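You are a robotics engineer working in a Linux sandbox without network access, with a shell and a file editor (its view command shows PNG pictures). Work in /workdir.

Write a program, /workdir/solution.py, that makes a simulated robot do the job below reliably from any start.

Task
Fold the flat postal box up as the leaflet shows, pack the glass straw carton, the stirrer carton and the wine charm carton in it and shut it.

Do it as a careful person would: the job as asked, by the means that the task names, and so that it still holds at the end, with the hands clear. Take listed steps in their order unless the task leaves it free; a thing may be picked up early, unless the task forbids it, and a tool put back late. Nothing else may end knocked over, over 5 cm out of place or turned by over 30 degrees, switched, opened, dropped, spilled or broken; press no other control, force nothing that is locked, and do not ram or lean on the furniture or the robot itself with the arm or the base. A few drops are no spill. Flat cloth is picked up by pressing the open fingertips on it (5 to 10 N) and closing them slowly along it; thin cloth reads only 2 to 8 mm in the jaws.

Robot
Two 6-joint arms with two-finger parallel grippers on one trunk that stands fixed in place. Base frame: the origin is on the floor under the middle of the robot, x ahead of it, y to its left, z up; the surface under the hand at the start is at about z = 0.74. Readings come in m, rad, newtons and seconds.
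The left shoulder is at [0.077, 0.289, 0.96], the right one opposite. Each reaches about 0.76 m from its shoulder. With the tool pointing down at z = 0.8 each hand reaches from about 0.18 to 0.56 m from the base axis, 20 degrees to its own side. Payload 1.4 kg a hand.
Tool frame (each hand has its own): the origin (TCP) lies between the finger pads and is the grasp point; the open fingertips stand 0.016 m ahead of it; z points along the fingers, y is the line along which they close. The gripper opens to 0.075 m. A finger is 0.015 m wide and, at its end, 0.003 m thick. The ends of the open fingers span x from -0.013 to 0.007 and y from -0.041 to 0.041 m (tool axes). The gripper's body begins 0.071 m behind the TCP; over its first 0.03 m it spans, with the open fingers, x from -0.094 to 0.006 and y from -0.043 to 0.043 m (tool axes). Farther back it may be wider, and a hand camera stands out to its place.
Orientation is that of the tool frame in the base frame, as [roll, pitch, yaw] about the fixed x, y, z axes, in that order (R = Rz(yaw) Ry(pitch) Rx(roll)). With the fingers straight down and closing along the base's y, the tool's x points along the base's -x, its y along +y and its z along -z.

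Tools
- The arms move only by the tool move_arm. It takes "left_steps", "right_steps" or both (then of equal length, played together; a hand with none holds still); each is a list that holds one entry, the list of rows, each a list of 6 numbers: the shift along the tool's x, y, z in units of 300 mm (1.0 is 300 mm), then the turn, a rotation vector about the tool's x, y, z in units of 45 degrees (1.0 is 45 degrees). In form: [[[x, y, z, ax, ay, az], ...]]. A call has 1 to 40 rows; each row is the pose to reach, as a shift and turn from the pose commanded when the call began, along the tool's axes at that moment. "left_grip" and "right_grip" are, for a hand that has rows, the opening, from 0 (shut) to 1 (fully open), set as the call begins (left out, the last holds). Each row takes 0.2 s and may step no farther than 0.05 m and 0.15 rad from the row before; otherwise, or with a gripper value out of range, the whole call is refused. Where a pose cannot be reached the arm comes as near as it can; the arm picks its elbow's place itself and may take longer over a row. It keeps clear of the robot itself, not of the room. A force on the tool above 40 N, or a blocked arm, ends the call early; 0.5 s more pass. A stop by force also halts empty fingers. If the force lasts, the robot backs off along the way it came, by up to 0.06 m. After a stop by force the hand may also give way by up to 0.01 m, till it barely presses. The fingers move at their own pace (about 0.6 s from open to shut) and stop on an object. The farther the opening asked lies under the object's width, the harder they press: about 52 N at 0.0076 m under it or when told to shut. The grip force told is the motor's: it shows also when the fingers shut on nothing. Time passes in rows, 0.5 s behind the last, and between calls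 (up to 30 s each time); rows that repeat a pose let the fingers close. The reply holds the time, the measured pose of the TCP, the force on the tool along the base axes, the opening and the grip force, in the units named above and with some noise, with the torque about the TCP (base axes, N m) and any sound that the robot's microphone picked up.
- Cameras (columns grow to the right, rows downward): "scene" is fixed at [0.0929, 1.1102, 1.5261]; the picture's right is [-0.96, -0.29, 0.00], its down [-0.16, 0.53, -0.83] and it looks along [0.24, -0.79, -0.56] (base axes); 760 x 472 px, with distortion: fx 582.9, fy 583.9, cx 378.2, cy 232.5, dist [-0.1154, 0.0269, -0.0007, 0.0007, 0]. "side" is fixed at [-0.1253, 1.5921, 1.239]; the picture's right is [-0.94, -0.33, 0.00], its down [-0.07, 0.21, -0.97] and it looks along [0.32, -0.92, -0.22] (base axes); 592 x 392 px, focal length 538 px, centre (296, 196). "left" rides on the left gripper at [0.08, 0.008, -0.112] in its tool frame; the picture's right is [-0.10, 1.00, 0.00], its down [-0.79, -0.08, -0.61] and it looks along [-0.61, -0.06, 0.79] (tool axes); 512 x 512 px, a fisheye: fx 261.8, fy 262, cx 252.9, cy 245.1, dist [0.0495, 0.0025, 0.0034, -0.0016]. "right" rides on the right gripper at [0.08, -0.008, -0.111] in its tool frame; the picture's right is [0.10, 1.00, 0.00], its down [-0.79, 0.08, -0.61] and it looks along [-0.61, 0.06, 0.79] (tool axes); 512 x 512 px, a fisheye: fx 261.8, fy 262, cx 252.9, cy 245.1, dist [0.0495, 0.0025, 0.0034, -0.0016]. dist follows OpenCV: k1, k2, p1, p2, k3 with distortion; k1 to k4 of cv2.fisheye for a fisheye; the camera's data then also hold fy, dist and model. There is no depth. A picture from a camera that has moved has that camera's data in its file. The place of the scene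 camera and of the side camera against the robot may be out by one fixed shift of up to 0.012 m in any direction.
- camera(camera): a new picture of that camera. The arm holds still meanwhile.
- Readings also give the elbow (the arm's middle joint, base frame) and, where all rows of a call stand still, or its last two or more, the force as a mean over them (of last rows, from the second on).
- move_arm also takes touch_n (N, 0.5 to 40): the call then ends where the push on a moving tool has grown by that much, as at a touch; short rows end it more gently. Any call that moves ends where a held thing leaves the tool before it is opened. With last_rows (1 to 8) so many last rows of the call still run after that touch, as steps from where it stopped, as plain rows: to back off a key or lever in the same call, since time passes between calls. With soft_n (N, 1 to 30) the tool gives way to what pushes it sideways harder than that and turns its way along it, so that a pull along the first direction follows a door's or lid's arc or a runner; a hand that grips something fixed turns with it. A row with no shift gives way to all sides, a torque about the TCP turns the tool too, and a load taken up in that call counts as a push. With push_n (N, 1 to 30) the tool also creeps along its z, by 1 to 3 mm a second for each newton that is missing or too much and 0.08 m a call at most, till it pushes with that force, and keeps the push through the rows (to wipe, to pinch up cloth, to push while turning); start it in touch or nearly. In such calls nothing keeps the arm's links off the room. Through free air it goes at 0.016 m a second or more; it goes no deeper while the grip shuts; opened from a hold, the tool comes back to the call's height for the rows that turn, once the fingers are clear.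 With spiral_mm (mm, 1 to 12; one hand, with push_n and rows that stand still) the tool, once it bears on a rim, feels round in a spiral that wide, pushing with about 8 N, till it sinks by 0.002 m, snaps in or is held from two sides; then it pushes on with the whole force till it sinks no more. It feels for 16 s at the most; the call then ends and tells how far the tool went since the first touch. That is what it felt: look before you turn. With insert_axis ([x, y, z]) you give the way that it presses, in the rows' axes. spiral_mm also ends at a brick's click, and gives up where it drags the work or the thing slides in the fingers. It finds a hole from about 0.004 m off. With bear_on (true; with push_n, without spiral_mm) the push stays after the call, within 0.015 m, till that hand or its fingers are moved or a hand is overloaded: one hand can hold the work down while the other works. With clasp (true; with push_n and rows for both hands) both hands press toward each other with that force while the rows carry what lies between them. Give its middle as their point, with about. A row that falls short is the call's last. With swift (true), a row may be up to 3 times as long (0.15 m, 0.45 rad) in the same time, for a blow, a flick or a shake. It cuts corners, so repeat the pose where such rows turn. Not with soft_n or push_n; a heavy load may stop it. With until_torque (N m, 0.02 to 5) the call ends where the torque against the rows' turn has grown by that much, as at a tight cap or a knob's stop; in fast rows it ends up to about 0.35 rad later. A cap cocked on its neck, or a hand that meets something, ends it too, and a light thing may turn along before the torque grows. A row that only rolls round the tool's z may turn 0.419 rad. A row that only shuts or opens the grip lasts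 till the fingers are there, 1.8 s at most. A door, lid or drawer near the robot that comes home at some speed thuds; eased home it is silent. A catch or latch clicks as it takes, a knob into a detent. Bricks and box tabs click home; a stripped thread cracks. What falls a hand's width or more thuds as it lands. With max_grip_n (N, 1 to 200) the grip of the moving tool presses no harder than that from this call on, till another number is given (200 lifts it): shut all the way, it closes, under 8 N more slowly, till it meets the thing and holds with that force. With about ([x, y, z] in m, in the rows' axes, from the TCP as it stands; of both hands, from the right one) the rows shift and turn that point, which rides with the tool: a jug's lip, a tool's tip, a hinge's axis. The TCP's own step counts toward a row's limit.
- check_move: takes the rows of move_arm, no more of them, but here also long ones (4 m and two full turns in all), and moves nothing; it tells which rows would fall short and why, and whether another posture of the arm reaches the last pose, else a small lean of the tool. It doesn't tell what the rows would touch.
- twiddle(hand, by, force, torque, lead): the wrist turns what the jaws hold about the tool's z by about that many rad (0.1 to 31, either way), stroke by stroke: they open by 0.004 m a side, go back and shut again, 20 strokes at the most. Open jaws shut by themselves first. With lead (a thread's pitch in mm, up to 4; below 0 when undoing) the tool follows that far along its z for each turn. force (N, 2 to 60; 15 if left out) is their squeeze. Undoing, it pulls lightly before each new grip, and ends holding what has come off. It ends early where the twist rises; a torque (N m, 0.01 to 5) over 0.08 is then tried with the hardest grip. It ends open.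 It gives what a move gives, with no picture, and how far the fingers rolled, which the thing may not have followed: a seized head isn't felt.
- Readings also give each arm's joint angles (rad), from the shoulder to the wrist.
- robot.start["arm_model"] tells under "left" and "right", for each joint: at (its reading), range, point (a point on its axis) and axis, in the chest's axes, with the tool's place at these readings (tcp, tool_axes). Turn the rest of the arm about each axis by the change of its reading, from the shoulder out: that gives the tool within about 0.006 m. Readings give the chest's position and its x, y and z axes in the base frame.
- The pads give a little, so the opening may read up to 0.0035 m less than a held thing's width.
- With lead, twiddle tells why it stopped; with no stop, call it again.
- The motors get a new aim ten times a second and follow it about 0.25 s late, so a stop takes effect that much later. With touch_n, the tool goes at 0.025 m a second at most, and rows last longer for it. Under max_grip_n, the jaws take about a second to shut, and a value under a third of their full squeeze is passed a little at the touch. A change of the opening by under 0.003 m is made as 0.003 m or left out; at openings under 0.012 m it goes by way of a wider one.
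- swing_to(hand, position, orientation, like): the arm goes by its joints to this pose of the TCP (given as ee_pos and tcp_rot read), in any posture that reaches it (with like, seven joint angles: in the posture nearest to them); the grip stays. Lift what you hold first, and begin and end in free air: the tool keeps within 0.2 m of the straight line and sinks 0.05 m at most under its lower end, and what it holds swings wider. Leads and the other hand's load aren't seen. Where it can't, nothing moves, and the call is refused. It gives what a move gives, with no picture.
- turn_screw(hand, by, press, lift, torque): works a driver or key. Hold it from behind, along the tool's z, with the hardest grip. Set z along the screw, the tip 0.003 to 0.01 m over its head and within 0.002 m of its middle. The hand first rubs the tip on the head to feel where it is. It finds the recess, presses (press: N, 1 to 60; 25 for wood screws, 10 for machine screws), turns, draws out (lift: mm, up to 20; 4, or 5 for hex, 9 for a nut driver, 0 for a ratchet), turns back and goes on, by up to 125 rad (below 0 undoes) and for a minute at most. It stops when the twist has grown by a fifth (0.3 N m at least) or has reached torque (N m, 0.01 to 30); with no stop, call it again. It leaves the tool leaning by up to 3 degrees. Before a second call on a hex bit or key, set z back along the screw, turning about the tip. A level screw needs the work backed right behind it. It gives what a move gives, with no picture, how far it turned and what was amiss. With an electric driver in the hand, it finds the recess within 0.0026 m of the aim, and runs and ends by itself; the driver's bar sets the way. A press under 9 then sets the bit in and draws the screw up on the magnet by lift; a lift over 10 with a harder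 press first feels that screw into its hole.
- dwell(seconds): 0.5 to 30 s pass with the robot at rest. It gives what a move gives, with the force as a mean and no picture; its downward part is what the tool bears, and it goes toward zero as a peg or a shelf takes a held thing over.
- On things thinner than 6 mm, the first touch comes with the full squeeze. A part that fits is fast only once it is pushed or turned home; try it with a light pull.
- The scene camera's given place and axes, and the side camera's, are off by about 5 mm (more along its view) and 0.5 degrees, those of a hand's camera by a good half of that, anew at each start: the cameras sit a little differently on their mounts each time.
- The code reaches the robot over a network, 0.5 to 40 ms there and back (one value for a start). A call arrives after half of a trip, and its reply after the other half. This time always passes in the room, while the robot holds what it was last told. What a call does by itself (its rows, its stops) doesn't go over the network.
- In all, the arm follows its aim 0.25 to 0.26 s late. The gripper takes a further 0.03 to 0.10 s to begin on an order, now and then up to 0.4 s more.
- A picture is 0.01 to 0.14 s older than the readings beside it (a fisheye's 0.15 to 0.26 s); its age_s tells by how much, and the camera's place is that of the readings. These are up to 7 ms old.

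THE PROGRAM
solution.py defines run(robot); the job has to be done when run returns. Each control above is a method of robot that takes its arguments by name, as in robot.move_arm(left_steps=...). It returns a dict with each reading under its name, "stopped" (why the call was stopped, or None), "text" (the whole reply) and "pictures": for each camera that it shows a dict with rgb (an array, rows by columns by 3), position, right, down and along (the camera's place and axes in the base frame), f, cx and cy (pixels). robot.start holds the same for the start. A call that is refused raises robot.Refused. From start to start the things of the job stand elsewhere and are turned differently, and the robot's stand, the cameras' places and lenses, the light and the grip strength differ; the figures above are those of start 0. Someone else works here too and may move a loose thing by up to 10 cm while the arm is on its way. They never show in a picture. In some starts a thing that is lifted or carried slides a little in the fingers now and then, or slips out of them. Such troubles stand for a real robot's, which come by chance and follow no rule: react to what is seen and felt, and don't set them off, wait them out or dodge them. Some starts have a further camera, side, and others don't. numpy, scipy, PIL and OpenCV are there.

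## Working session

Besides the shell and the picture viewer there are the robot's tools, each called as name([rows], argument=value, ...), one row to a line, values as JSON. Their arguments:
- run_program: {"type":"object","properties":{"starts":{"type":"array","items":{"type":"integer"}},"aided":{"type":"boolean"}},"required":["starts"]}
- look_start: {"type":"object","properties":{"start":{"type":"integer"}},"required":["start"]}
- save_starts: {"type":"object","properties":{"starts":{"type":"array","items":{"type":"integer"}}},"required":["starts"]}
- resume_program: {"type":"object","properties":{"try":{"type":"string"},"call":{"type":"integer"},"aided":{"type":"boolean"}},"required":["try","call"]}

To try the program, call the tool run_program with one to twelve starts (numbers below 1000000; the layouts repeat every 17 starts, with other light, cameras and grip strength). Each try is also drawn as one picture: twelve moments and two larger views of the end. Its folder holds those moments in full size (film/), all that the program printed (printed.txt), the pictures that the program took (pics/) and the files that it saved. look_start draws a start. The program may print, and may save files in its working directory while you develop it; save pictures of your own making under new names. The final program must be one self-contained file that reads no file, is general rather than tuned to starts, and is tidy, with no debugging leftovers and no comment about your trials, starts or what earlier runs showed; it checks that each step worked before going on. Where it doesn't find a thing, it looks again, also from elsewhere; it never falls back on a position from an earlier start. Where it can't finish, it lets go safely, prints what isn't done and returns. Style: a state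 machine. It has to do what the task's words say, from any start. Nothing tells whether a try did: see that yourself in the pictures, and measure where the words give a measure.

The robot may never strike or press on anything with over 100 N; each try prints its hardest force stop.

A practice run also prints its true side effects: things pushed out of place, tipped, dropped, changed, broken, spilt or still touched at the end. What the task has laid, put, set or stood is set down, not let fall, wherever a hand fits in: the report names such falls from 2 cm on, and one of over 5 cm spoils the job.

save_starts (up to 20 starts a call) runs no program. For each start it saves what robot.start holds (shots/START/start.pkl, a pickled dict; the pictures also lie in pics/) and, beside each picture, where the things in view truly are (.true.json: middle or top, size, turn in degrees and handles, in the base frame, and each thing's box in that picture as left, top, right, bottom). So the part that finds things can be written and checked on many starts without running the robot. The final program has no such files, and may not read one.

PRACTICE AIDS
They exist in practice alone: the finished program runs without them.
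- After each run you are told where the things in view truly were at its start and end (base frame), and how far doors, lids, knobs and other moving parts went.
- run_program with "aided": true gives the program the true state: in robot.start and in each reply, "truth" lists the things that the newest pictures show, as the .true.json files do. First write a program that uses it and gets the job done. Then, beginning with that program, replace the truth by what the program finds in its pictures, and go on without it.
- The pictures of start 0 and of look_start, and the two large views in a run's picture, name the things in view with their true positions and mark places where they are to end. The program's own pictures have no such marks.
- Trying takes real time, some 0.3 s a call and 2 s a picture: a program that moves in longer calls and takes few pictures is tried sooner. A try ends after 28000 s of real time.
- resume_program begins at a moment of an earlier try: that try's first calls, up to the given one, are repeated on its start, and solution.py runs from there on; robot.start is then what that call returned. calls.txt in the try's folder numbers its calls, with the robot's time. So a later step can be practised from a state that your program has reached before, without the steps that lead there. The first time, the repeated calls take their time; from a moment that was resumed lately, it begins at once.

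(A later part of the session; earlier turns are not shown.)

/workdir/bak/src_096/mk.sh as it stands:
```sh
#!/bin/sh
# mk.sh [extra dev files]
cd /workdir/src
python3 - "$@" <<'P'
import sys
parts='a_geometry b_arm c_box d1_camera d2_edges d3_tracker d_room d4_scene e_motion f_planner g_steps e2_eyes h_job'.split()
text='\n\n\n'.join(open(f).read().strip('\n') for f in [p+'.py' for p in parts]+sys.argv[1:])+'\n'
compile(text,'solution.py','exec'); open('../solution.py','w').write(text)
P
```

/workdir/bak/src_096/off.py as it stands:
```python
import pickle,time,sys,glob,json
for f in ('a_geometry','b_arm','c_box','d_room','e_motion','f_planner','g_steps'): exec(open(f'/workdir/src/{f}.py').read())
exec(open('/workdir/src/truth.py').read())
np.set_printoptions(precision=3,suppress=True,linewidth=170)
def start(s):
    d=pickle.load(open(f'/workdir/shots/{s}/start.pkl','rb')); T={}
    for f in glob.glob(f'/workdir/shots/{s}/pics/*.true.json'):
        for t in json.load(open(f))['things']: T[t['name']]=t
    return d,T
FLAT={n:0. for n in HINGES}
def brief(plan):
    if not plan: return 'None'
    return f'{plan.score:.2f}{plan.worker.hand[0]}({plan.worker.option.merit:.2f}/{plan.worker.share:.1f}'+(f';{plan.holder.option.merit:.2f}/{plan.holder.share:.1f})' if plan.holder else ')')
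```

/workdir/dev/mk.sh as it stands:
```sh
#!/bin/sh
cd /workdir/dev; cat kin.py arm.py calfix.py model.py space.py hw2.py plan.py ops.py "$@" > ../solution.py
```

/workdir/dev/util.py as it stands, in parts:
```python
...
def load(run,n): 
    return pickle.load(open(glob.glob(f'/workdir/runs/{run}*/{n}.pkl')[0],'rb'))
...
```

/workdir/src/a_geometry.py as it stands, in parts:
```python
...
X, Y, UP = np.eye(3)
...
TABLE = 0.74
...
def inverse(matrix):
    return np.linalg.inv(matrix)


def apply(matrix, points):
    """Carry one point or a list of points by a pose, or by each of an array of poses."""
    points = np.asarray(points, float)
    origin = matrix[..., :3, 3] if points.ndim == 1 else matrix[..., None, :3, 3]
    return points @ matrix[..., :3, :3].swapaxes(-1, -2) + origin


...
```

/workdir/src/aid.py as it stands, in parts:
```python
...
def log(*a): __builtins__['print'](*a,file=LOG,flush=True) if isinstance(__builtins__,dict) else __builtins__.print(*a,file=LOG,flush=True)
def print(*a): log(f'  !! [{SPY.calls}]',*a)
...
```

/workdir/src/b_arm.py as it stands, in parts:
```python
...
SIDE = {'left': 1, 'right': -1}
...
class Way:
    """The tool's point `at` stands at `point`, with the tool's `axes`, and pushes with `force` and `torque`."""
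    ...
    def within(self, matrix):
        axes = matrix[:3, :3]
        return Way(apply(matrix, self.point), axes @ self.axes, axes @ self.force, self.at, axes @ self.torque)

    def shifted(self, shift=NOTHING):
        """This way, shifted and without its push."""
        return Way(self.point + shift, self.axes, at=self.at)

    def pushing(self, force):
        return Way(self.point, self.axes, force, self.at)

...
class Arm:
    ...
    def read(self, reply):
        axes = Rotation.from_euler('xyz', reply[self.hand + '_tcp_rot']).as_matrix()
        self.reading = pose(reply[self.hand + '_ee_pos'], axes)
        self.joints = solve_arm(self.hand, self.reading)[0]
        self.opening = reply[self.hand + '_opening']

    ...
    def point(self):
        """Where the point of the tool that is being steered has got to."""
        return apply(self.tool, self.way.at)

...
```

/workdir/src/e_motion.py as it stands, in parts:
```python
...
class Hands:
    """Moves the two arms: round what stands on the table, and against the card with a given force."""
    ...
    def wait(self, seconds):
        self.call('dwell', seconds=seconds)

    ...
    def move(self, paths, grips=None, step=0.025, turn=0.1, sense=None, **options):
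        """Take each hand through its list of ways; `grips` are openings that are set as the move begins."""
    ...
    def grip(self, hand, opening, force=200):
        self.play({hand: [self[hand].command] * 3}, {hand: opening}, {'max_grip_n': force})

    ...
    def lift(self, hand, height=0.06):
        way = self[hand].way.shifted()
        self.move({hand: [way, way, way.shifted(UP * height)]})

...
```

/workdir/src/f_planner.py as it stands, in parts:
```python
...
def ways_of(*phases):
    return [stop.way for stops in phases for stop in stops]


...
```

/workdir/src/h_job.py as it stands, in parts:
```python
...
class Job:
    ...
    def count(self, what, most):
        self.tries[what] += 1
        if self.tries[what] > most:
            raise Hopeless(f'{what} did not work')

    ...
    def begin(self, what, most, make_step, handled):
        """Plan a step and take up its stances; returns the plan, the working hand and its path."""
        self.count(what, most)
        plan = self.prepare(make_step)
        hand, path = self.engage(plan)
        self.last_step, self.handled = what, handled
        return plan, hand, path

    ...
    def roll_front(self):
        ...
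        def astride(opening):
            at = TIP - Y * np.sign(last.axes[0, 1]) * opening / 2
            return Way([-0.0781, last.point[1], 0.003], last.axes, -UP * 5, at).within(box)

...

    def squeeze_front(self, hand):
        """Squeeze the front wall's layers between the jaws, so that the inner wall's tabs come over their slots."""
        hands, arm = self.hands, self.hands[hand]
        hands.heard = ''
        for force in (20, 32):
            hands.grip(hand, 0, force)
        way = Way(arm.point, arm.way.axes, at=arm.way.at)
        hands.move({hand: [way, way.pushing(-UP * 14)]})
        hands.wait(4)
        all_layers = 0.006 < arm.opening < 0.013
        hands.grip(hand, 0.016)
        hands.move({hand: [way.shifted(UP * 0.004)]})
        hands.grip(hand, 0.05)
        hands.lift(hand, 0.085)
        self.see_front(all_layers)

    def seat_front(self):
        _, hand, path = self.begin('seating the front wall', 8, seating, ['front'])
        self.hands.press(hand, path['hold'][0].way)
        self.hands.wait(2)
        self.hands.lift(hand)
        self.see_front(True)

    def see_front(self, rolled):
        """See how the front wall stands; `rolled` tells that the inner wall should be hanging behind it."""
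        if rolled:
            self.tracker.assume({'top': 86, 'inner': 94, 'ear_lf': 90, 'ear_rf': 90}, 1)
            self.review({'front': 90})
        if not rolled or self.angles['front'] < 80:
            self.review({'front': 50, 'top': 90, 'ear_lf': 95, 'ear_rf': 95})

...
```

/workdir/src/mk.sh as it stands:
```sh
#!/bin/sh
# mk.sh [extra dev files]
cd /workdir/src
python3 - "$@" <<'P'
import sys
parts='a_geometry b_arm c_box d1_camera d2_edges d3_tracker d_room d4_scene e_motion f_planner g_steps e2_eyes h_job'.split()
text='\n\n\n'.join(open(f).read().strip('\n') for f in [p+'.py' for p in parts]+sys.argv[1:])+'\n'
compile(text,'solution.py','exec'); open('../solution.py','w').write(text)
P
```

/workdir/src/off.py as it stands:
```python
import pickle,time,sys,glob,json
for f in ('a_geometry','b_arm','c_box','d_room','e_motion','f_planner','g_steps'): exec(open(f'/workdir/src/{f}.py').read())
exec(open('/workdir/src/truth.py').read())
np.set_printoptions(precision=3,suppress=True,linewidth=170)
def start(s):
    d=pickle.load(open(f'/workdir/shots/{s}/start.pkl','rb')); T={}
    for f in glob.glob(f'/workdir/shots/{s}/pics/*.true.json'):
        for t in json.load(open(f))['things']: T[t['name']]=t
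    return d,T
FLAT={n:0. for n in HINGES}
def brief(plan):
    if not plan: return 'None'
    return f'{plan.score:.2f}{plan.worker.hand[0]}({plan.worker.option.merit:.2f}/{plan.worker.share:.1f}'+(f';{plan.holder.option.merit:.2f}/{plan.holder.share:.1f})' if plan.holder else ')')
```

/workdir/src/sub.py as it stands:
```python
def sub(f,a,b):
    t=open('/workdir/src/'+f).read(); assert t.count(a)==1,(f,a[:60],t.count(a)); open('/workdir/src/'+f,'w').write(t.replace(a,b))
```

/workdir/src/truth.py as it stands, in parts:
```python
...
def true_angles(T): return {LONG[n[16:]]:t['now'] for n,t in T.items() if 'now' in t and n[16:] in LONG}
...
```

```bash
cd /workdir/src; cat aid.py tr.py t9.py lg.py truth.py; ls ../; ls ../runs 2>/dev/null | tail -20
```

```text
# ---- development only
import pickle,time,glob,traceback
np.set_printoptions(precision=3,suppress=True,linewidth=200)
LOG=open('log.txt','w'); EVENTS=[]; SNAPS={}
def log(*a): __builtins__['print'](*a,file=LOG,flush=True) if isinstance(__builtins__,dict) else __builtins__.print(*a,file=LOG,flush=True)
def print(*a): log(f'  !! [{SPY.calls}]',*a)
def short(angles,names=None): return ' '.join(f'{n}={a:.0f}' for n,a in angles.items() if (n in names if names is not None else abs(a)>0.6))
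class Spy:
    def __init__(s,robot): s.robot,s.start,s.Refused=robot,robot.start,robot.Refused; s.calls=0; s.seen={}; s.rec=[]; s.note(robot.start,'start',{})
    def note(s,r,name,a):
        s.last=r; s.now={t['name']:t for t in r.get('truth') or []}; s.seen.update(s.now)
        if name not in ('start','camera'):
            A=JOB.scene.arms; s.rec.append(dict(call=s.calls,name=name,time=r['time'],angles=true_angles(s.now),place=true_place(s.now) if 'flat postal box' in s.now else None,box=JOB.scene.box,
              ways={h:vars(A[h].way) for h in SIDE},points={h:A[h].point for h in SIDE},r={k:v for k,v in r.items() if k not in('pictures','truth','text')},cartons={n:t for n,t in s.now.items() if 'carton' in n}))
        for k in r:
            if k=='heard' or 'reach' in k or 'leant' in k or k=='stopped' and r[k]: log(f'   [{s.calls}] {k[:22]}: {str(r[k])[:110]}')
    def __getattr__(s,name):
        def call(**a):
            s.calls+=1; r=getattr(s.robot,name)(**a); s.note(r,name,a); return r
        return call
def plain(o):
    if isinstance(o,Room): return ('@','Room',dict(heights=o.heights,edge=o.edge))
    if isinstance(o,Tracker): return ('@','Tracker',dict(belief=tuple(o.belief),doubts=dict(o.doubts),usual=dict(o.usual_quality)))
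    if isinstance(o,(Arm,Way,Scene,Carton)): return ('@',type(o).__name__,plain(vars(o)))
    if isinstance(o,View): return ('@','View',o.id)
    if isinstance(o,Load): return None
    if type(o) is dict: return {k:plain(v) for k,v in o.items()}
    if type(o) is list: return [plain(v) for v in o]
    return o
def revive(o):
    if type(o) is tuple and len(o)==3 and isinstance(o[0],str) and o[0]=='@':
        if o[1]=='Room': return Room(**o[2])
        if o[1]=='Tracker': return o[2]
        x=object.__new__(globals()[o[1]]); vars(x).update(revive(o[2])); return x
    if type(o) is dict: return {k:revive(v) for k,v in o.items()}
    if type(o) is list: return [revive(v) for v in o]
    return o
def spy_on(cls,name,before=None,after=None):
    f=getattr(cls,name)
    def g(self,*a,**k):
        if before: before(self,*a,**k)
        r=f(self,*a,**k)
        if after: after(self,r,*a,**k)
        return r
    g.__name__=name; setattr(cls,name,g)
def viewed(view,r,camera,picture,arms):
    p=dict(picture); p['rgb']=cv2.imencode('.png',np.ascontiguousarray(p['rgb'][...,::-1]))[1]; view.id=sum(e[0]=='see' for e in EVENTS)
    EVENTS.append(('see',camera,p,dict(call=SPY.calls,truth=dict(SPY.now),seen=dict(SPY.seen),arms={h:{k:v for k,v in vars(a).items() if k!='way'} for h,a in arms.items()},carried=bool(JOB.scene.carried))))
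spy_on(View,'__init__',after=viewed)
DEPTH=[0]
def recorded(cls,name):
    f=getattr(cls,name)
    def g(self,*a):
        if not DEPTH[0]: EVENTS.append(('call',name,plain([JOB.scene.cartons.index(x) if isinstance(x,Carton) else x for x in a])))
        DEPTH[0]+=1
        try: return f(self,*a)
        finally: DEPTH[0]-=1
    setattr(cls,name,g)
for _n in 'put assume expect follow search calibrate resolve'.split(): recorded(Tracker,_n)
for _n in 'find furnish see_grip'.split(): recorded(Scene,_n)
def place_error():
    if 'flat postal box' not in SPY.seen: return ''
    d=place_of(JOB.scene.box)-true_place(SPY.seen); return 'err %.0f %.0f %.1f'%(d[0]*1e3,d[1]*1e3,wrap(d[2]))
QS=[]
spy_on(Tracker,'accept',lambda t,m:QS.append(m.view.name[0]+'%.1f'%quality(m)))
def qs(): s=' '.join(QS); QS.clear(); return s
spy_on(Tracker,'follow',after=lambda t,r,v:r or log(f'   [{SPY.calls}] view {v.id} {v.name} does not fit'))
spy_on(Tracker,'search',after=lambda t,r,v:log(f'   [{SPY.calls}] search',r,qs(),place_error()))
spy_on(Tracker,'calibrate',after=lambda t,r,v:log(f'   [{SPY.calls}] calibrate',r,len(v),qs(),place_error()))
def found(scene,r,c,views,*a):
    T=SPY.seen.get(c.name)
    if not r or len(views)==1: log(f'   [{SPY.calls}] {c.name[:7]}',r,'' if not r or not T or 'yaw' not in T else 'err %s %.0f tilt %.0f'%(np.round((apply(c.pose,UP*c.size[2]/2)-T['centre'])*1e3),(azimuth(c.pose[:3,0])-T['yaw']+90)%180-90,T['tilt']))
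spy_on(Scene,'find',after=found)
spy_on(Carton,'shows_at',after=lambda c,r,*a:r or log(f'   [{SPY.calls}] {c.name[:7]} does not show'))
GRIP=[0]
spy_on(Scene,'see_grip',lambda s,v:GRIP.__setitem__(0,s.carried.grip),lambda s,r,v:log('   grip slid',np.round((s.carried.grip.point-GRIP[0].point)*1e3,1),np.round(np.degrees(rotation_vector(s.carried.grip.axes@GRIP[0].axes.T)),1)))
def planned(job,plan,make):
    R=job.scene.box[:3,:3]; z=lambda st:next(iter(st.path(job.scene).values()))[0].way.axes[:,2]@R
    HEAD.append(f'plan {plan.score:.1f} {plan.worker.hand[0]} z{np.round(z(plan.worker),1)} at {np.round(place_of(job.scene.box),2)}')
def peak(first,names):
    return ' '.join(f"^{max([k['angles'][n] for k in SPY.rec if k['call']>first and n in k['angles']],default=-1):.0f}" for n in names)
MARK=[0]; HEAD=[]
def counted(job,what,most): MARK[0]=SPY.calls; log(f'[{SPY.calls}] t={job.hands.time:.0f} cpu={time.process_time():.0f} {what}')
def released(job,r,expected):
    T=true_angles(SPY.seen); A=job.angles
    log('  ',' '.join(HEAD),'->',peak(MARK[0],expected),'|',' '.join(f'{n} {A[n]:.0f}/{T.get(n,np.nan):.0f}' for n in A if n in expected or abs(A[n]-T.get(n,A[n]))>7),'|',qs(),place_error()); HEAD.clear()
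spy_on(Job,'prepare',after=planned); spy_on(Job,'count',counted); spy_on(Job,'review',after=released)
spy_on(Hands,'push_round',after=lambda h,r,*a,**k:r or log('  slipped',SPY.calls))
class Enough(BaseException): pass
def snap(name):
    def before(job):
        if SPY.calls not in SNAPS: SNAPS[SPY.calls]=dict(state=name,scene=plain(job.scene),tries=dict(job.tries),seen=dict(SPY.seen),heard=job.hands.heard)
        if name==globals().get('UNTIL'): raise Enough
    return before
for _n in UNDONE: spy_on(Job,_n,snap(_n))
def run(robot):
    global SPY,JOB
    SPY=Spy(robot); JOB=job=Job(SPY)
    try:
        if 'RESUME' in globals():
            def when(r): return abs([k['time'] for k in pickle.load(open(f'/workdir/runs/{r[0]}/rec.pkl','rb')) if k['call']<=r[1]][-1]-robot.start['time'])
            R=min(RESUME,key=when) if isinstance(RESUME,list) else RESUME; log('resume',R)
            k=pickle.load(open(f'/workdir/runs/{R[0]}/snaps.pkl','rb'))[R[1]]; SPY.calls=R[1]; SPY.seen={**k['seen'],**SPY.seen}; job.hands.heard=k['heard']
            old=vars(revive(k['scene'])); job.scene.arms.update(old.pop('arms')); t=old.pop('tracker'); vars(job.scene).update(old)
            for c in job.scene.cartons: c.berth=getattr(c,'berth',None)
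            job.tracker.belief=Belief(*t['belief']); job.tracker.usual_quality.update(t['usual']); job.survey=getattr(job,k['state']); job.stage=job.survey; job.survey=lambda:job.stage
            EVENTS.append(('resume',k['scene']))
        experiment(job) if 'experiment' in globals() else job.run()
    except Enough: log('enough')
    except Exception: log(traceback.format_exc()[-900:])
    finally:
        log(f'end [{SPY.calls}] t={job.hands.time:.0f} cpu={time.process_time():.0f}',short(true_angles(SPY.seen)))
        for n,o in dict(events=EVENTS,snaps=SNAPS,rec=SPY.rec).items(): pickle.dump(o,open(n+'.pkl','wb'))
# tr.py run from to [angles,..] : per-call trace in the true box frame
import sys,pickle,numpy as np
exec(open('/workdir/src/a_geometry.py').read()); exec(open('/workdir/src/b_arm.py').read())
np.set_printoptions(precision=1,suppress=True,linewidth=200)
R=pickle.load(open(f'/workdir/runs/{sys.argv[1]}/rec.pkl','rb')); a,b=int(sys.argv[2]),int(sys.argv[3])
names=(sys.argv[4] if len(sys.argv)>4 else 'front,top,inner').split(','); hands=sys.argv[5:] or ['left','right']
place=None; last={}
for k,n in zip(R,R[1:]):
    if k['place'] is not None: place=k['place']
    if not a<=k['call']<=b: continue
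    B=inverse(k['box']); s=f"{k['call']} {k['name'][:2]} "+' '.join(f"{k['angles'].get(x,np.nan):.0f}" for x in names)
    d=apply(B,on_table(place)[:3,3])*1e3; s+=f" box({d[0]:.1f},{d[1]:.1f},{wrap(place[2]-place_of(k['box'])[2]):.1f})"
    for h in hands:
        w=k['ways'][h]; p=apply(B,w['point'])*1e3
        if h in last and np.allclose(last[h],np.r_[w['point'],w['force'],k['r'][h+'_opening']],atol=2e-4): continue
        last[h]=np.r_[w['point'],w['force'],k['r'][h+'_opening']]
        rd=pose(k['r'][h+'_ee_pos'],Rotation.from_euler('xyz',k['r'][h+'_tcp_rot']).as_matrix())
        e=B[:3,:3]@(n['points'][h]-w['point'])*1e3 if np.allclose(n['ways'][h]['at'],w['at']) else np.full(3,np.nan)
        s+=f" | {h[0]} {p} e{e} F{B[:3,:3]@w['force']} o{k['r'][h+'_opening']*1e3:.1f}"
    print(s.replace('  ',' ').replace('  ',' '),k['r'].get('heard',''))
import sys,pickle,numpy as np
def show(run,first=None,n=9):
    R=pickle.load(open(f'/workdir/runs/{run}/rec.pkl','rb'))
    i=[m for m,k in enumerate(R) if k['angles'].get('inner',0)>106 and k['call']>=(first or 0)][0]
    print(run)
    for k in R[i:i+n]:
        a=k['angles']
        if 'top' not in a: continue
        f,t,n_=np.radians([a['front'],a['top'],a['inner']])
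        d=lambda s:np.array([-np.cos(s),np.sin(s)])
        p=53*d(f)+6.7*d(f+t)+54.7*d(f+t+n_)
        h=min(('left','right'),key=lambda h:k['ways'][h]['point'][2]+ (k['r'][h+'_opening']<0.002))
        print('  ',k['call'],a['front'],a['top'],a['inner'],'tab x %.2f z %.2f'%(p[0],p[1]+1.5),'o%.1f g%.0f'%(k['r'][h+'_opening']*1e3,k['r'][h+'_grasp_force']),'ears',a.get('ear_lf'),a.get('ear_rf'),'sides',a.get('side_l'),a.get('side_r'))
show('101_start8',n=6); show('103_start8',559,5);show('103_start8',623,7); show('101_start5',n=5); show('101_start5',535,2); show('101_start9',n=6); show('102_start8',n=11); show('095_start0',n=6)
# compact log view: lg.py run [from-call] ; one line per step
import sys,re
run=sys.argv[1]; first=int(sys.argv[2]) if len(sys.argv)>2 else 0; last=int(sys.argv[3]) if len(sys.argv)>3 else 1e9
out=[];call=0
for l in open(f'/workdir/runs/{run}/log.txt'):
    l=l.rstrip(); m=re.search(r'^\s*(?:!! )?\[(\d+)\]',l)
    if m: call=int(m[1])
    if not first<=call<=last or 'held thing left' in l and 'row' in l and call<0: continue
    l=re.sub(r' t=\d+ cpu=\d+','',l) if not l.startswith('end') else l
    l=re.sub(r'z\[.*?\] ','',l); l=re.sub(r'\s+',' ',l).replace('stopped: stopped in ','').replace('; the commanded pose is now the measured one','')
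    l=re.sub(r'\| ([lrs]\d\.\d ?)+',lambda m:'q'+min(re.findall(r'\d\.\d',m[0]))+' ',l)
    if l.startswith(' ') and out and '!!' not in l: out[-1]+=l
    else: out.append(l.strip())
print('\n'.join(o[:330] for o in out))
# ---- development only: the true state
LONG={'front wall':'front','wall top':'top','inner wall':'inner','left side':'side_l','right side':'side_r','left front ear':'ear_lf','right front ear':'ear_rf','left back ear':'ear_lb','right back ear':'ear_rb','back wall':'back','lid':'lid','left lid wing':'wing_l','right lid wing':'wing_r','lid flap':'flap'}
def true_angles(T): return {LONG[n[16:]]:t['now'] for n,t in T.items() if 'now' in t and n[16:] in LONG}
def true_place(T):
    b=T['flat postal box']; P=[(0,0)];Q=[b['centre'][:2]]
    for n,p in {'left side':(0,0.1015),'right side':(0,-0.1015),'front wall':(-0.0766,0),'back wall':(0.0766,0)}.items():
        if 'flat postal box '+n in T: P.append(p);Q.append(T['flat postal box '+n]['pivot'][:2])
    P=np.array(P)@[1,1j];Q=np.array(Q)@[1,1j]; a=np.radians(b['yaw']+90)
    if len(P)>3: a=np.angle(((Q-Q.mean())*np.conj(P-P.mean())).sum())
    c=Q.mean()-np.exp(1j*a)*P.mean()
    return np.array([c.real,c.imag,np.degrees(a)])
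def true_room(T,skip=()):
    cells=Room.cells(); taken=np.zeros(Room.SHAPE,bool); T=dict(T)
    if 'white order tray' not in T and 'stirrer carton' in T:
        C=[t for n,t in T.items() if 'carton' in n and 'size' in t]; T['white order tray']=dict(centre=np.mean([t['centre'] for t in C],0)-UP*0.007,yaw=C[0]['yaw'],size=[0.18,0.24,0.012])
    for n,t in T.items():
        if ('carton' in n and 'size' in t or 'tray' in n) and n not in skip:
            taken|=(np.abs((cells-t['centre'])@about(UP,t['yaw']))<np.array(t['size'])/2+0.003).all(-1)
    return Room(taken,[0,0.22])
__pycache__
bak
dev
pics
runs
shots
solution.py
src
start0
v
092_start9
094_start0
094_start104
094_start13
094_start5
095_start0
095_start104
095_start13
095_start5
096_start0
097_start0
098_start0
099_start0
100_start0
101_start11
101_start5
101_start8
101_start9
102_start8
103_start8
```

```bash
cd /workdir/src; python3 t9.py; python3 - <<'P'
import json,glob
f=sorted(glob.glob('/workdir/shots/0/pics/*scene*.true.json'))[0]
T=json.load(open(f))
T=T if isinstance(T,list) else T.get('things',T)
for t in T:
    if 'box' in t['name'] and ('wall' in t['name'] or t['name']=='flat postal box' or 'tab' in t['name'] or 'slot' in t['name']): print(t)
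print([t['name'] for t in T])
P
```

```text
101_start8
   526 89.7 69.7 107.0 tab x 9.43 z 2.26 o11.4 g16 ears 89.6 89.6 sides 90.2 91.3
   527 89.8 69.7 108.5 tab x 8.00 z 2.18 o10.1 g30 ears 89.6 89.6 sides 90.2 91.3
   528 89.9 69.5 109.3 tab x 7.42 z 2.17 o9.9 g28 ears 89.6 89.6 sides 90.2 91.3
   529 89.9 72.9 107.3 tab x 6.21 z 1.78 o8.8 g31 ears 89.6 89.6 sides 90.2 91.3
   530 89.8 69.9 108.3 tab x 8.01 z 2.16 o15.6 g0 ears 89.6 89.6 sides 90.2 91.3
   531 89.8 69.9 108.3 tab x 8.01 z 2.16 o49.7 g0 ears 89.6 89.6 sides 90.2 91.3
103_start8
   559 90.0 69.9 110.2 tab x 6.20 z 2.10 o8.8 g18 ears 89.6 89.6 sides 90.2 91.3
   560 90.0 70.0 110.2 tab x 6.11 z 2.09 o8.6 g36 ears 89.6 89.6 sides 90.2 91.3
   561 90.0 70.4 109.7 tab x 6.22 z 2.05 o8.6 g37 ears 89.6 89.6 sides 90.2 91.3
   562 90.0 70.6 109.6 tab x 6.13 z 2.03 o8.6 g37 ears 89.6 89.6 sides 90.2 91.3
   563 89.8 69.6 108.5 tab x 8.09 z 2.19 o15.4 g0 ears 89.6 89.6 sides 90.2 91.3
103_start8
   623 90.0 70.4 109.7 tab x 6.22 z 2.05 o8.6 g33 ears 89.6 89.6 sides 90.2 91.2
   624 90.0 70.5 109.7 tab x 6.12 z 2.04 o8.6 g33 ears 89.6 89.6 sides 90.2 91.2
   625 90.0 71.2 109.0 tab x 6.15 z 1.96 o8.6 g33 ears 89.6 89.6 sides 90.2 91.2
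   626 90.0 71.3 108.8 tab x 6.25 z 1.95 o8.6 g34 ears 89.6 89.6 sides 90.2 91.2
   627 89.5 70.0 105.3 tab x 10.77 z 2.37 o15.6 g0 ears 89.6 89.6 sides 90.2 91.2
   628 89.3 71.2 101.4 tab x 13.38 z 2.58 o15.8 g2 ears 89.6 89.6 sides 90.2 91.2
   629 80.1 58.3 66.5 tab x 45.51 z 35.13 o50.2 g1 ears 89.1 89.6 sides 90.2 91.2
101_start5
   518 89.8 69.8 108.4 tab x 8.00 z 2.17 o10.2 g29 ears 89.6 89.6 sides 91.0 91.3
   519 89.9 69.5 109.2 tab x 7.52 z 2.17 o9.9 g27 ears 89.6 89.6 sides 91.0 91.3
   520 89.9 69.8 109.1 tab x 7.34 z 2.14 o9.9 g25 ears 89.6 89.6 sides 91.0 91.3
   521 89.6 76.9 102.1 tab x 7.48 z 1.38 o16.0 g0 ears 89.6 89.6 sides 90.9 91.3
   522 89.6 77.1 101.9 tab x 7.49 z 1.36 o50.0 g0 ears 89.6 89.6 sides 90.9 91.3
{'name': 'flat postal box', 'centre': [0.393, 0.166, 0.741], 'size': [0.203, 0.153, 0.003], 'yaw': -92.0, 'tilt': 0, 'foot_top_z': [0.74, 0.743], 'box': [321, 250, 419, 322]}
{'name': 'flat postal box front wall', 'centre': [0.29, 0.169, 0.741], 'moves': 'turns', 'axis': [0.03, 1.0, 0.0], 'pivot': [0.317, 0.168, 0.741], 'now': -0.0, 'shut_open': [90.0, 0.0], 'box': [391, 263, 443, 328]}
{'name': 'flat postal box wall top', 'centre': [0.26, 0.17, 0.741], 'moves': 'turns', 'axis': [0.03, 1.0, 0.0], 'pivot': [0.264, 0.17, 0.741], 'now': -0.0, 'shut_open': [90.0, 0.0], 'box': [418, 268, 445, 327]}
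{'name': 'flat postal box inner wall', 'centre': [0.231, 0.171, 0.741], 'handles': [[0.213, 0.171, 0.741]], 'moves': 'turns', 'axis': [0.03, 1.0, 0.0], 'pivot': [0.257, 0.17, 0.741], 'now': 0.0, 'shut_open': [90.0, 0.0], 'box': [421, 268, 467, 332]}
{'name': 'flat postal box back wall', 'centre': [0.497, 0.162, 0.741], 'moves': 'turns', 'axis': [-0.03, -1.0, 0.0], 'pivot': [0.47, 0.163, 0.741], 'now': -0.0, 'shut_open': [90.0, 0.0], 'box': [297, 246, 356, 305]}
['flat postal box', 'glass straw carton', 'flat postal box inside', 'stirrer carton', 'wine charm carton', 'white order tray', 'flat postal box front wall', 'flat postal box wall top', 'flat postal box right front ear', 'flat postal box inner wall', 'flat postal box right side', 'flat postal box left front ear', 'flat postal box back wall', 'flat postal box left side', 'flat postal box right back ear', 'flat postal box left back ear']Traceback (most recent call last):
  File "/workdir/src/t9.py", line 14, in <module>
    show('101_start8',n=6); show('103_start8',559,5);show('103_start8',623,7); show('101_start5',n=5); show('101_start5',535,2); show('101_start9',n=6); show('102_start8',n=11); show('095_start0',n=6)
                                                                                                       ~~~~^^^^^^^^^^^^^^^^^^^^
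  File "/workdir/src/t9.py", line 4, in show
    i=[m for m,k in enumerate(R) if k['angles'].get('inner',0)>106 and k['call']>=(first or 0)][0]
      ~~~~~~~~~~~~~~~~~~~~~~~~~~~~~~~~~~~~~~~~~~~~~~~~~~~~~~~~~~~~~~~~~~~~~~~~~~~~~~~~~~~~~~~~~^^^
IndexError: list index out of range
```

```bash
cd /workdir/src; cat > tab.py <<'P'
def tab(what=''):
    a=true_angles(SPY.now)
    if 'top' not in a or 'inner' not in a: a=true_angles(SPY.seen); what+=' (old)'
    f,t,n_=np.radians([a['front'],a['top'],a['inner']]); d=lambda s:np.array([-np.cos(s),np.sin(s)])
    p=53*d(f)+6.7*d(f+t)+54.7*d(f+t+n_); r=SPY.last
    log(f"  T[{SPY.calls}] {what} {a['front']} {a['top']} {a['inner']} x {p[0]:.2f} z {p[1]+1.5:.2f}",' '.join(f"{h[0]} o{r[h+'_opening']*1e3:.1f} g{r[h+'_grasp_force']:.0f}" for h in SIDE if 0.003<r[h+'_opening']<0.03),r.get('heard',''))
P
cat > x.py <<'P'
RESUME=[('101_start8',553)]
def experiment(job):
    hands=job.hands
    _, hand, path = job.begin('clamping', 5, clamping, ['front', 'top'])
    hands.move({hand: ways_of(path['near'], path['work'])}, step=0.012); tab('astride')
    hands.grip(hand,0.016); tab('16')
    for force in (2,3,4,5,6,7,8,9,10,12,14):
        hands.grip(hand,0,force); tab(f'f{force}'); hands.wait(2); tab('  wait')
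    hands.grip(hand,0.016); tab('open'); hands.wait(2); tab()
P
./mk.sh truth.py aid.py tab.py x.py
```

```text
(no output)
```

resume_program(try="101_start8", call=553, aided=true)

```text
start 8: the program ran to its end; ended at 1076 s after 30 calls; force stops 0; side effects: none; picture: runs/104_start8/film.png
truly, at the start (base frame, m): flat postal box middle [0.482, 0.202, 0.741], turned -23.0 degrees; glass straw carton middle [0.349, -0.181, 0.753], turned 88.0 degrees; flat postal box inside top [0.483, 0.204, 0.743], turned -23.0 degrees; stirrer carton middle [0.424, -0.187, 0.753], turned 85.0 degrees; wine charm carton middle [0.497, -0.194, 0.754], turned 82.0 degrees; flat postal box left front ear middle [0.324, 0.158, 0.741], turned to -0.0 degrees (shut 90.0, open 0.0); white order tray middle [0.424, -0.187, 0.746], turned 85.0 degrees; flat postal box wall top middle [0.43, 0.08, 0.741], turned to -0.0 degrees (shut 90.0, open 0.0); flat postal box inner wall middle [0.418, 0.053, 0.741], turned to 0.0 degrees (shut 90.0, open 0.0); flat postal box front wall middle [0.442, 0.107, 0.741], turned to -0.0 degrees (shut 90.0, open 0.0); flat postal box left side middle [0.364, 0.253, 0.741], turned to 0.0 degrees (shut 90.0, open 0.0); flat postal box left back ear middle [0.405, 0.347, 0.741], turned to 0.0 degrees (shut 90.0, open 0.0); flat postal box right front ear middle [0.56, 0.058, 0.741], turned to -0.0 degrees (shut 90.0, open 0.0); flat postal box back wall middle [0.523, 0.297, 0.741], turned to -0.0 degrees (shut 90.0, open 0.0); flat postal box right side middle [0.6, 0.152, 0.741], turned to 0.0 degrees (shut 90.0, open 0.0); flat postal box left lid wing middle [0.455, 0.436, 0.741], turned to 0.0 degrees (shut 90.0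, open 0.0)
truly, at the end (base frame, m): flat postal box middle [0.418, 0.181, 0.741], turned 3.0 degrees; glass straw carton middle [0.349, -0.181, 0.753], turned 88.0 degrees; flat postal box inside top [0.418, 0.183, 0.743], turned 3.0 degrees; stirrer carton middle [0.424, -0.187, 0.753], turned 85.0 degrees; wine charm carton middle [0.497, -0.194, 0.754], turned 82.0 degrees; flat postal box front wall middle [0.422, 0.104, 0.768], turned to 89.7 degrees (shut 90.0, open 0.0); flat postal box inner wall middle [0.421, 0.111, 0.77], turned to 103.2 degrees (shut 90.0, open 0.0); flat postal box wall top middle [0.421, 0.108, 0.795], turned to 75.8 degrees (shut 90.0, open 0.0); flat postal box left side middle [0.317, 0.176, 0.768], turned to 90.2 degrees (shut 90.0, open 0.0); flat postal box right side middle [0.519, 0.186, 0.768], turned to 91.2 degrees (shut 90.0, open 0.0); flat postal box left back ear middle [0.343, 0.248, 0.768], turned to 94.8 degrees (shut 90.0, open 0.0); flat postal box right back ear middle [0.486, 0.255, 0.767], turned to 94.8 degrees (shut 90.0, open 0.0); flat postal box back wall middle [0.413, 0.284, 0.741], turned to -0.0 degrees (shut 90.0, open 0.0); flat postal box lid middle [0.409, 0.382, 0.741], turned to 0.0 degrees (shut 90.0, open 0.0); white order tray middle [0.424, -0.187, 0.746], turned 85.0 degrees; flat postal box left lid wing middle [0.292, 0.38, 0.742], turned to 0.2 degrees (shut 90.0, open 0.0)
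truly, parts that move: flat postal box left front ear turns from 90 (shut) to 0 (open) degrees: -0 at the start, -0 to -0 on the way, -0 at the end; flat postal box wall top turns from 90 (shut) to 0 (open) degrees: -0 at the start, -0 to 75.8 on the way, 75.8 at the end; flat postal box inner wall turns from 90 (shut) to 0 (open) degrees: 0 at the start, 0 to 110 on the way, 103.2 at the end; flat postal box front wall turns from 90 (shut) to 0 (open) degrees: -0 at the start, -0 to 90 on the way, 89.7 at the end; flat postal box left side turns from 90 (shut) to 0 (open) degrees: 0 at the start, 0 to 90.2 on the way, 90.2 at the end; flat postal box left back ear turns from 90 (shut) to 0 (open) degrees: 0 at the start, 0 to 94.9 on the way, 94.8 at the end; flat postal box right front ear turns from 90 (shut) to 0 (open) degrees: -0 at the start, -0 to -0 on the way, -0 at the end; flat postal box back wall turns from 90 (shut) to 0 (open) degrees: -0 at the start, -0 to -0 on the way, -0 at the end
```

```bash
cd /workdir; cat runs/104_start8/log.txt | cut -c1-200
```

```text
resume ('101_start8', 553)
[553] t=1017 cpu=1 clamping
  T[558] astride 89.7 70.0 107.8 x 8.39 z 2.18  
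  T[559] 16 89.7 70.0 107.7 x 8.49 z 2.18 l o16.1 g0 
  T[560] f2 89.8 69.8 107.9 x 8.48 z 2.19 l o11.0 g6 
  T[561]   wait 89.8 69.7 108.1 x 8.38 z 2.19 l o11.0 g5 
  T[562] f3 89.8 69.7 108.1 x 8.38 z 2.19 l o11.0 g5 
  T[563]   wait 89.8 69.7 108.2 x 8.29 z 2.19 l o11.0 g5 
  T[564] f4 89.8 69.7 108.3 x 8.19 z 2.19 l o11.0 g4 
  T[565]   wait 89.8 69.7 108.4 x 8.10 z 2.18 l o10.8 g4 
  T[566] f5 89.8 69.7 108.4 x 8.10 z 2.18 l o10.8 g4 
  T[567]   wait 89.8 69.6 108.4 x 8.19 z 2.20 l o10.8 g4 
  T[568] f6 89.8 69.6 108.5 x 8.09 z 2.19 l o10.8 g4 
  T[569]   wait 89.8 69.6 108.5 x 8.09 z 2.19 l o10.8 g4 
  T[570] f7 90.0 70.1 110.0 x 6.20 z 2.08 l o8.8 g19 
  T[571]   wait 90.0 70.1 110.0 x 6.20 z 2.08 l o8.8 g18 
  T[572] f8 90.0 70.1 109.9 x 6.30 z 2.08 l o8.8 g19 
  T[573]   wait 90.0 70.2 109.9 x 6.21 z 2.07 l o8.8 g18 
  T[574] f9 90.0 70.2 109.9 x 6.21 z 2.07 l o8.8 g19 
  T[575]   wait 90.0 70.3 109.8 x 6.21 z 2.06 l o8.8 g19 
  T[576] f10 90.0 70.3 109.8 x 6.21 z 2.06 l o8.8 g18 
  T[577]   wait 90.0 70.4 109.7 x 6.22 z 2.05 l o8.8 g18 
  T[578] f12 90.0 70.4 109.7 x 6.22 z 2.05 l o8.8 g18 
  T[579]   wait 90.0 70.4 109.7 x 6.22 z 2.05 l o8.8 g19 
  T[580] f14 90.0 70.4 109.6 x 6.31 z 2.05 l o8.8 g18 
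  T[581]   wait 90.0 70.5 109.6 x 6.22 z 2.04 l o8.8 g18 
  T[582] open 89.7 75.5 103.4 x 7.54 z 1.53 l o15.8 g0 
  T[583]  89.7 75.8 103.2 x 7.45 z 1.49 l o15.8 g0 
end [583] t=1076 cpu=1 ear_lf=90 top=76 inner=103 front=90 side_l=90 ear_lb=95 ear_rf=90 side_r=91 ear_rb=95
```

```bash
cd /workdir/src; cat > x.py <<'P'
RESUME=[('101_start8',553)]
def experiment(job):
    hands=job.hands
    _, hand, path = job.begin('clamping', 5, clamping, ['front', 'top'])
    arm=hands[hand]; w=path['work'][0].way.shifted(UP*0.005)
    def z(): return np.round(apply(inverse(job.scene.box),arm.point)*1e3,1)
    hands.move({hand: ways_of(path['near'])+[w]}, step=0.012); tab(f'astride {z()}')
    hands.grip(hand,0.016); tab('16')
    hands.grip(hand,0,12); tab(f'f12 {z()}'); hands.wait(2); tab()
    way = Way(arm.point, arm.way.axes, at=arm.way.at)
    for f in (6,12,16,20,24,28):
        hands.move({hand:[way.pushing(-UP*f)]}); tab(f'press {f} {z()}'); hands.wait(1); tab()
    hands.move({hand:[way]}); tab(f'unload {z()}')
    hands.grip(hand,0.016); tab('open'); hands.wait(2); tab()
P
./mk.sh truth.py aid.py tab.py x.py
```

```text
(no output)
```

resume_program(try="101_start8", call=553, aided=true)

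```text
start 8: the program ran to its end; ended at 1059 s after 23 calls; force stops 0; side effects: none; picture: runs/105_start8/film.png
truly, at the start (base frame, m): flat postal box middle [0.482, 0.202, 0.741], turned -23.0 degrees; glass straw carton middle [0.349, -0.181, 0.753], turned 88.0 degrees; flat postal box inside top [0.483, 0.204, 0.743], turned -23.0 degrees; stirrer carton middle [0.424, -0.187, 0.753], turned 85.0 degrees; wine charm carton middle [0.497, -0.194, 0.754], turned 82.0 degrees; flat postal box left front ear middle [0.324, 0.158, 0.741], turned to -0.0 degrees (shut 90.0, open 0.0); white order tray middle [0.424, -0.187, 0.746], turned 85.0 degrees; flat postal box wall top middle [0.43, 0.08, 0.741], turned to -0.0 degrees (shut 90.0, open 0.0); flat postal box inner wall middle [0.418, 0.053, 0.741], turned to 0.0 degrees (shut 90.0, open 0.0); flat postal box front wall middle [0.442, 0.107, 0.741], turned to -0.0 degrees (shut 90.0, open 0.0); flat postal box left side middle [0.364, 0.253, 0.741], turned to 0.0 degrees (shut 90.0, open 0.0); flat postal box left back ear middle [0.405, 0.347, 0.741], turned to 0.0 degrees (shut 90.0, open 0.0); flat postal box right front ear middle [0.56, 0.058, 0.741], turned to -0.0 degrees (shut 90.0, open 0.0); flat postal box back wall middle [0.523, 0.297, 0.741], turned to -0.0 degrees (shut 90.0, open 0.0); flat postal box right side middle [0.6, 0.152, 0.741], turned to 0.0 degrees (shut 90.0, open 0.0); flat postal box left lid wing middle [0.455, 0.436, 0.741], turned to 0.0 degrees (shut 90.0, open 0.0)
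truly, at the end (base frame, m): flat postal box middle [0.417, 0.182, 0.742], turned 3.0 degrees; glass straw carton middle [0.349, -0.181, 0.753], turned 88.0 degrees; flat postal box inside top [0.417, 0.184, 0.743], turned 3.0 degrees; stirrer carton middle [0.424, -0.187, 0.753], turned 85.0 degrees; wine charm carton middle [0.497, -0.194, 0.754], turned 82.0 degrees; flat postal box front wall middle [0.421, 0.106, 0.768], turned to 89.5 degrees (shut 90.0, open 0.0); flat postal box inner wall middle [0.42, 0.113, 0.769], turned to 97.8 degrees (shut 90.0, open 0.0); flat postal box wall top middle [0.42, 0.109, 0.795], turned to 81.4 degrees (shut 90.0, open 0.0); flat postal box right side middle [0.518, 0.187, 0.768], turned to 91.3 degrees (shut 90.0, open 0.0); flat postal box left side middle [0.316, 0.178, 0.768], turned to 90.2 degrees (shut 90.0, open 0.0); flat postal box right back ear middle [0.485, 0.257, 0.767], turned to 94.7 degrees (shut 90.0, open 0.0); flat postal box left back ear middle [0.341, 0.25, 0.768], turned to 94.7 degrees (shut 90.0, open 0.0); flat postal box back wall middle [0.412, 0.286, 0.742], turned to -0.1 degrees (shut 90.0, open 0.0); flat postal box lid middle [0.407, 0.383, 0.741], turned to 0.1 degrees (shut 90.0, open 0.0); white order tray middle [0.424, -0.187, 0.746], turned 85.0 degrees; flat postal box right lid wing middle [0.524, 0.392, 0.742], turned to 0.5 degrees (shut 90.0, open 0.0)
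truly, parts that move: flat postal box left front ear turns from 90 (shut) to 0 (open) degrees: -0 at the start, -0 to -0 on the way, -0 at the end; flat postal box wall top turns from 90 (shut) to 0 (open) degrees: -0 at the start, -0 to 81.7 on the way, 81.4 at the end; flat postal box inner wall turns from 90 (shut) to 0 (open) degrees: 0 at the start, 0 to 109.9 on the way, 97.8 at the end; flat postal box front wall turns from 90 (shut) to 0 (open) degrees: -0 at the start, -0 to 90 on the way, 89.5 at the end; flat postal box left side turns from 90 (shut) to 0 (open) degrees: 0 at the start, 0 to 90.2 on the way, 90.2 at the end; flat postal box left back ear turns from 90 (shut) to 0 (open) degrees: 0 at the start, 0 to 94.9 on the way, 94.7 at the end; flat postal box right front ear turns from 90 (shut) to 0 (open) degrees: -0 at the start, -0 to -0 on the way, -0 at the end; flat postal box back wall turns from 90 (shut) to 0 (open) degrees: -0 at the start, -0.5 to -0 on the way, -0.1 at the end
```

```bash
cd /workdir; cat runs/105_start8/log.txt | cut -c1-200
```

```text
resume ('101_start8', 553)
[553] t=1017 cpu=1 clamping
  T[558] astride [-72.    0.4  12.5] 89.7 70.0 107.8 x 8.39 z 2.18  
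  T[559] 16 89.7 70.0 107.7 x 8.49 z 2.18 l o16.1 g0 
  T[560] f12 [-72.4   0.6  11.1] 90.0 70.2 109.9 x 6.21 z 2.07 l o9.0 g12 
  T[561]  90.0 70.3 109.8 x 6.21 z 2.06 l o9.0 g11 
  T[562] press 6 [-72.    0.6  10.7] 89.9 73.0 107.2 x 6.22 z 1.77 l o9.0 g11 
  T[563]  89.9 73.5 106.7 x 6.23 z 1.71 l o9.0 g12 
   [564] heard: click, click
  T[564] press 12 [-71.9   0.1  10.3] 89.7 80.4 100.0 x 6.23 z 0.95 l o9.2 g12 click, click
  T[565]  89.7 80.4 100.0 x 6.23 z 0.95 l o9.0 g12 
  T[566] press 16 [-71.2   0.3   7.5] 89.7 80.9 99.5 x 6.24 z 0.89 l o9.2 g12 
  T[567]  89.7 80.9 99.5 x 6.24 z 0.89 l o9.0 g11 
  T[568] press 20 [-71.1  -0.5   3.5] 89.6 81.7 98.7 x 6.25 z 0.81 l o9.0 g11 
  T[569]  89.6 81.7 98.7 x 6.25 z 0.81 l o9.0 g12 
  T[570] press 24 [-71.2  -0.4   3.6] 89.6 81.7 98.7 x 6.25 z 0.81 l o9.0 g11 
  T[571]  89.6 81.7 98.7 x 6.25 z 0.81 l o9.0 g11 
  T[572] press 28 [-70.6   0.1   3.5] 89.6 81.7 98.7 x 6.25 z 0.81 l o9.0 g12 
  T[573]  89.6 81.7 98.7 x 6.25 z 0.81 l o9.0 g11 
  T[574] unload [-71.4   1.8   6.6] 89.6 81.7 98.7 x 6.25 z 0.81 l o9.0 g11 
  T[575] open 89.5 81.4 97.8 x 7.39 z 0.87 l o16.1 g0 
  T[576]  89.5 81.4 97.8 x 7.39 z 0.87 l o16.1 g0 
end [576] t=1058 cpu=1 ear_lf=90 top=81 inner=98 front=90 side_l=90 ear_lb=95 ear_rf=90 side_r=91 ear_rb=95
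```

```bash
cd /workdir; python3 src/tr.py 102_start8 518 540 | cut -c1-170; python3 src/tr.py 101_start8 520 531 | cut -c1-170
```

```text
518 mo 90 98 47 box(-1.8,-4.9,0.1) | l [54.7 0.5 1. ] e[3.7 2.1 2.1] F[ 0. 0. -15.] o0.0 | r [-78.1 -0. 9. ] e[-2.6 -4.2 1.5] F[0. 0. 0.] o38.7 
519 mo 90 98 47 box(0.7,-2.3,0.3) | l [54.7 0.5 31. ] e[ 4.3 0.4 -2.5] F[0. 0. 0.] o0.0 
520 mo 90 98 59 box(4.8,-1.4,0.3) | r [-78.1 -0. 9. ] e[ 3.6 -0.8 -0.7] F[0. 0. 0.] o29.3 
521 mo 90 98 59 box(3.8,-1.4,0.3) 
522 mo 89 85 80 box(7.5,-3.0,0.4) | r [-78.1 -0. 9. ] e[nan nan nan] F[0. 0. 0.] o21.8 
523 mo 90 70 104 box(9.1,-3.9,0.6) | r [-78.1 -0. 9. ] e[ 8.4 -3.9 3.1] F[0. 0. 0.] o12.5 
524 mo 90 70 105 box(9.1,-3.9,0.6) | r [-78.1 -0. 9. ] e[ 5.9 -6.6 3.6] F[0. 0. 0.] o12.1 
525 mo 90 70 107 box(10.6,-4.7,0.3) | r [-70.1 -3.9 12. ] e[ 1.3 -0.8 1.6] F[0. 0. 0.] o10.8 
526 mo 90 70 108 box(11.5,-3.8,0.3) | r [-70.1 -3.9 12. ] e[ 1.6 -0.1 1.3] F[0. 0. 0.] o9.9 
527 dw 90 70 109 box(11.7,-3.8,0.3) 
528 mo 90 73 108 box(10.5,-1.9,0.3) | r [-70.1 -3.9 12. ] e[ 0.2 3.3 -4.9] F[ 0. 0. -16.] o8.8 
529 mo 90 73 108 box(10.5,-1.9,0.3) 
530 mo 90 73 108 box(10.5,-1.9,0.3) 
531 mo 90 73 107 box(10.5,-1.9,0.3) 
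532 mo 90 73 107 box(10.5,-1.9,0.3) 
533 mo 90 77 102 box(9.8,-1.7,0.3) | r [-70.1 -3.9 12. ] e[ -3.5 7.6 -11.8] F[ 0. 0. -16.] o15.6 
534 mo 90 78 101 box(10.5,-1.9,0.3) | r [-70.1 -3.9 12. ] e[ 2.2 -0.1 -0.1] F[0. 0. 0.] o15.6 
535 mo 90 78 101 box(10.5,-1.9,0.3) | r [-70.1 -3.9 12. ] e[ 3.3 0.6 -0.1] F[0. 0. 0.] o49.7 
520 mo 89 90 66 box(4.5,-6.4,0.1) | l [54.3 0.5 31. ] e[ 3.7 1.6 -3.7] F[0. 0. 0.] o0.0 | r [-78.1 0. 3. ] e[ 4.5 -5.2 4.7] F[ 0. 0. -5.] o30.4 
521 mo 89 90 65 box(5.4,-7.3,0.1) 
522 mo 89 91 65 box(5.4,-7.1,-0.1) | r [-78.1 0. 3. ] e[nan nan nan] F[ 0. 0. -5.] o30.1 
523 mo 89 72 102 box(9.8,-7.1,-0.1) | r [-78.1 0. 3. ] e[ 8.4 -6.7 4.6] F[ 0. 0. -5.] o19.6 
524 mo 89 72 102 box(9.9,-6.7,0.1) 
525 mo 90 70 105 box(8.9,-6.3,-0.1) | r [-78.1 0. 3. ] e[ 9.3 -4.5 2.6] F[ 0. 0. -5.] o13.0 
526 mo 90 70 107 box(8.9,-6.3,-0.1) | r [-78.1 0. 3. ] e[ 8.4 -4.8 2.8] F[ 0. 0. -5.] o11.4 
527 mo 90 70 108 box(8.9,-6.3,-0.1) | r [-78.1 0. 3. ] e[ 7.8 -4.5 2.3] F[ 0. 0. -5.] o10.1 
528 dw 90 70 109 box(8.9,-6.3,-0.1) 
529 mo 90 73 107 box(7.7,-5.8,-0.0) | r [-70.6 -4.5 7.5] e[-1.6 0.6 0.7] F[0. 0. 0.] o8.8 
530 mo 90 70 108 box(6.9,-6.0,-0.1) | r [-70.6 -4.5 7.5] e[-1.5 0.6 0.6] F[0. 0. 0.] o15.6 
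531 mo 90 70 108 box(6.9,-6.0,-0.1) | r [-70.6 -4.5 7.5] e[-0.4 2.1 0.1] F[0. 0. 0.] o49.7 
```

```bash
cd /workdir/src; cat sub.py; python3 - <<'P'
from sub import sub
sub('h_job.py','''            return Way([-0.0781, last.point[1], 0.003], last.axes, -UP * 5, at).within(box)''','''            return Way([-0.0781, last.point[1], 0.007], last.axes, -UP * 3, at).within(box)''')
s=open('h_job.py').read()
a=s.index('    def squeeze_front'); b=s.index('    def seat_front')
s=s[:a]+'''    def squeeze_front(self, hand):
        """Squeeze the inner wall's tabs over their slots, then stroke the wall down in a light grip till they click."""
        hands, arm = self.hands, self.hands[hand]
        hands.heard = ''
        for _ in range(4):
            hands.grip(hand, 0, 32)
            all_layers = 0.006 < arm.opening < 0.013
            hands.grip(hand, 0.0135)
            way = Way([*arm.point[:2], TABLE + 0.013], arm.way.axes, at=arm.way.at)
            hands.move({hand: [way]})
            hands.grip(hand, 0, 12)
            hands.move({hand: [way.pushing(-UP * 18)]})
            hands.move({hand: [way.shifted(arm.point - way.point)]})
            if hands.heard.count('click') >= 2 or not all_layers:
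                break
        hands.grip(hand, 0.05)
        hands.lift(hand, 0.085)
        self.see_front(all_layers)

'''+s[b:]
open('h_job.py','w').write(s)
P
cat > x.py <<'P'
RESUME=[('101_start8',479)]
UNTIL='fold_wings'
_g=Hands.grip
def grip(self,hand,o,f=200):
    _g(self,hand,o,f); tab(f'grip {o} {f} {np.round(apply(inverse(JOB.scene.box),self[hand].point)*1e3,1)}')
Hands.grip=grip
P
./mk.sh truth.py aid.py tab.py x.py
```

```text
def sub(f,a,b):
    t=open('/workdir/src/'+f).read(); assert t.count(a)==1,(f,a[:60],t.count(a)); open('/workdir/src/'+f,'w').write(t.replace(a,b))
```

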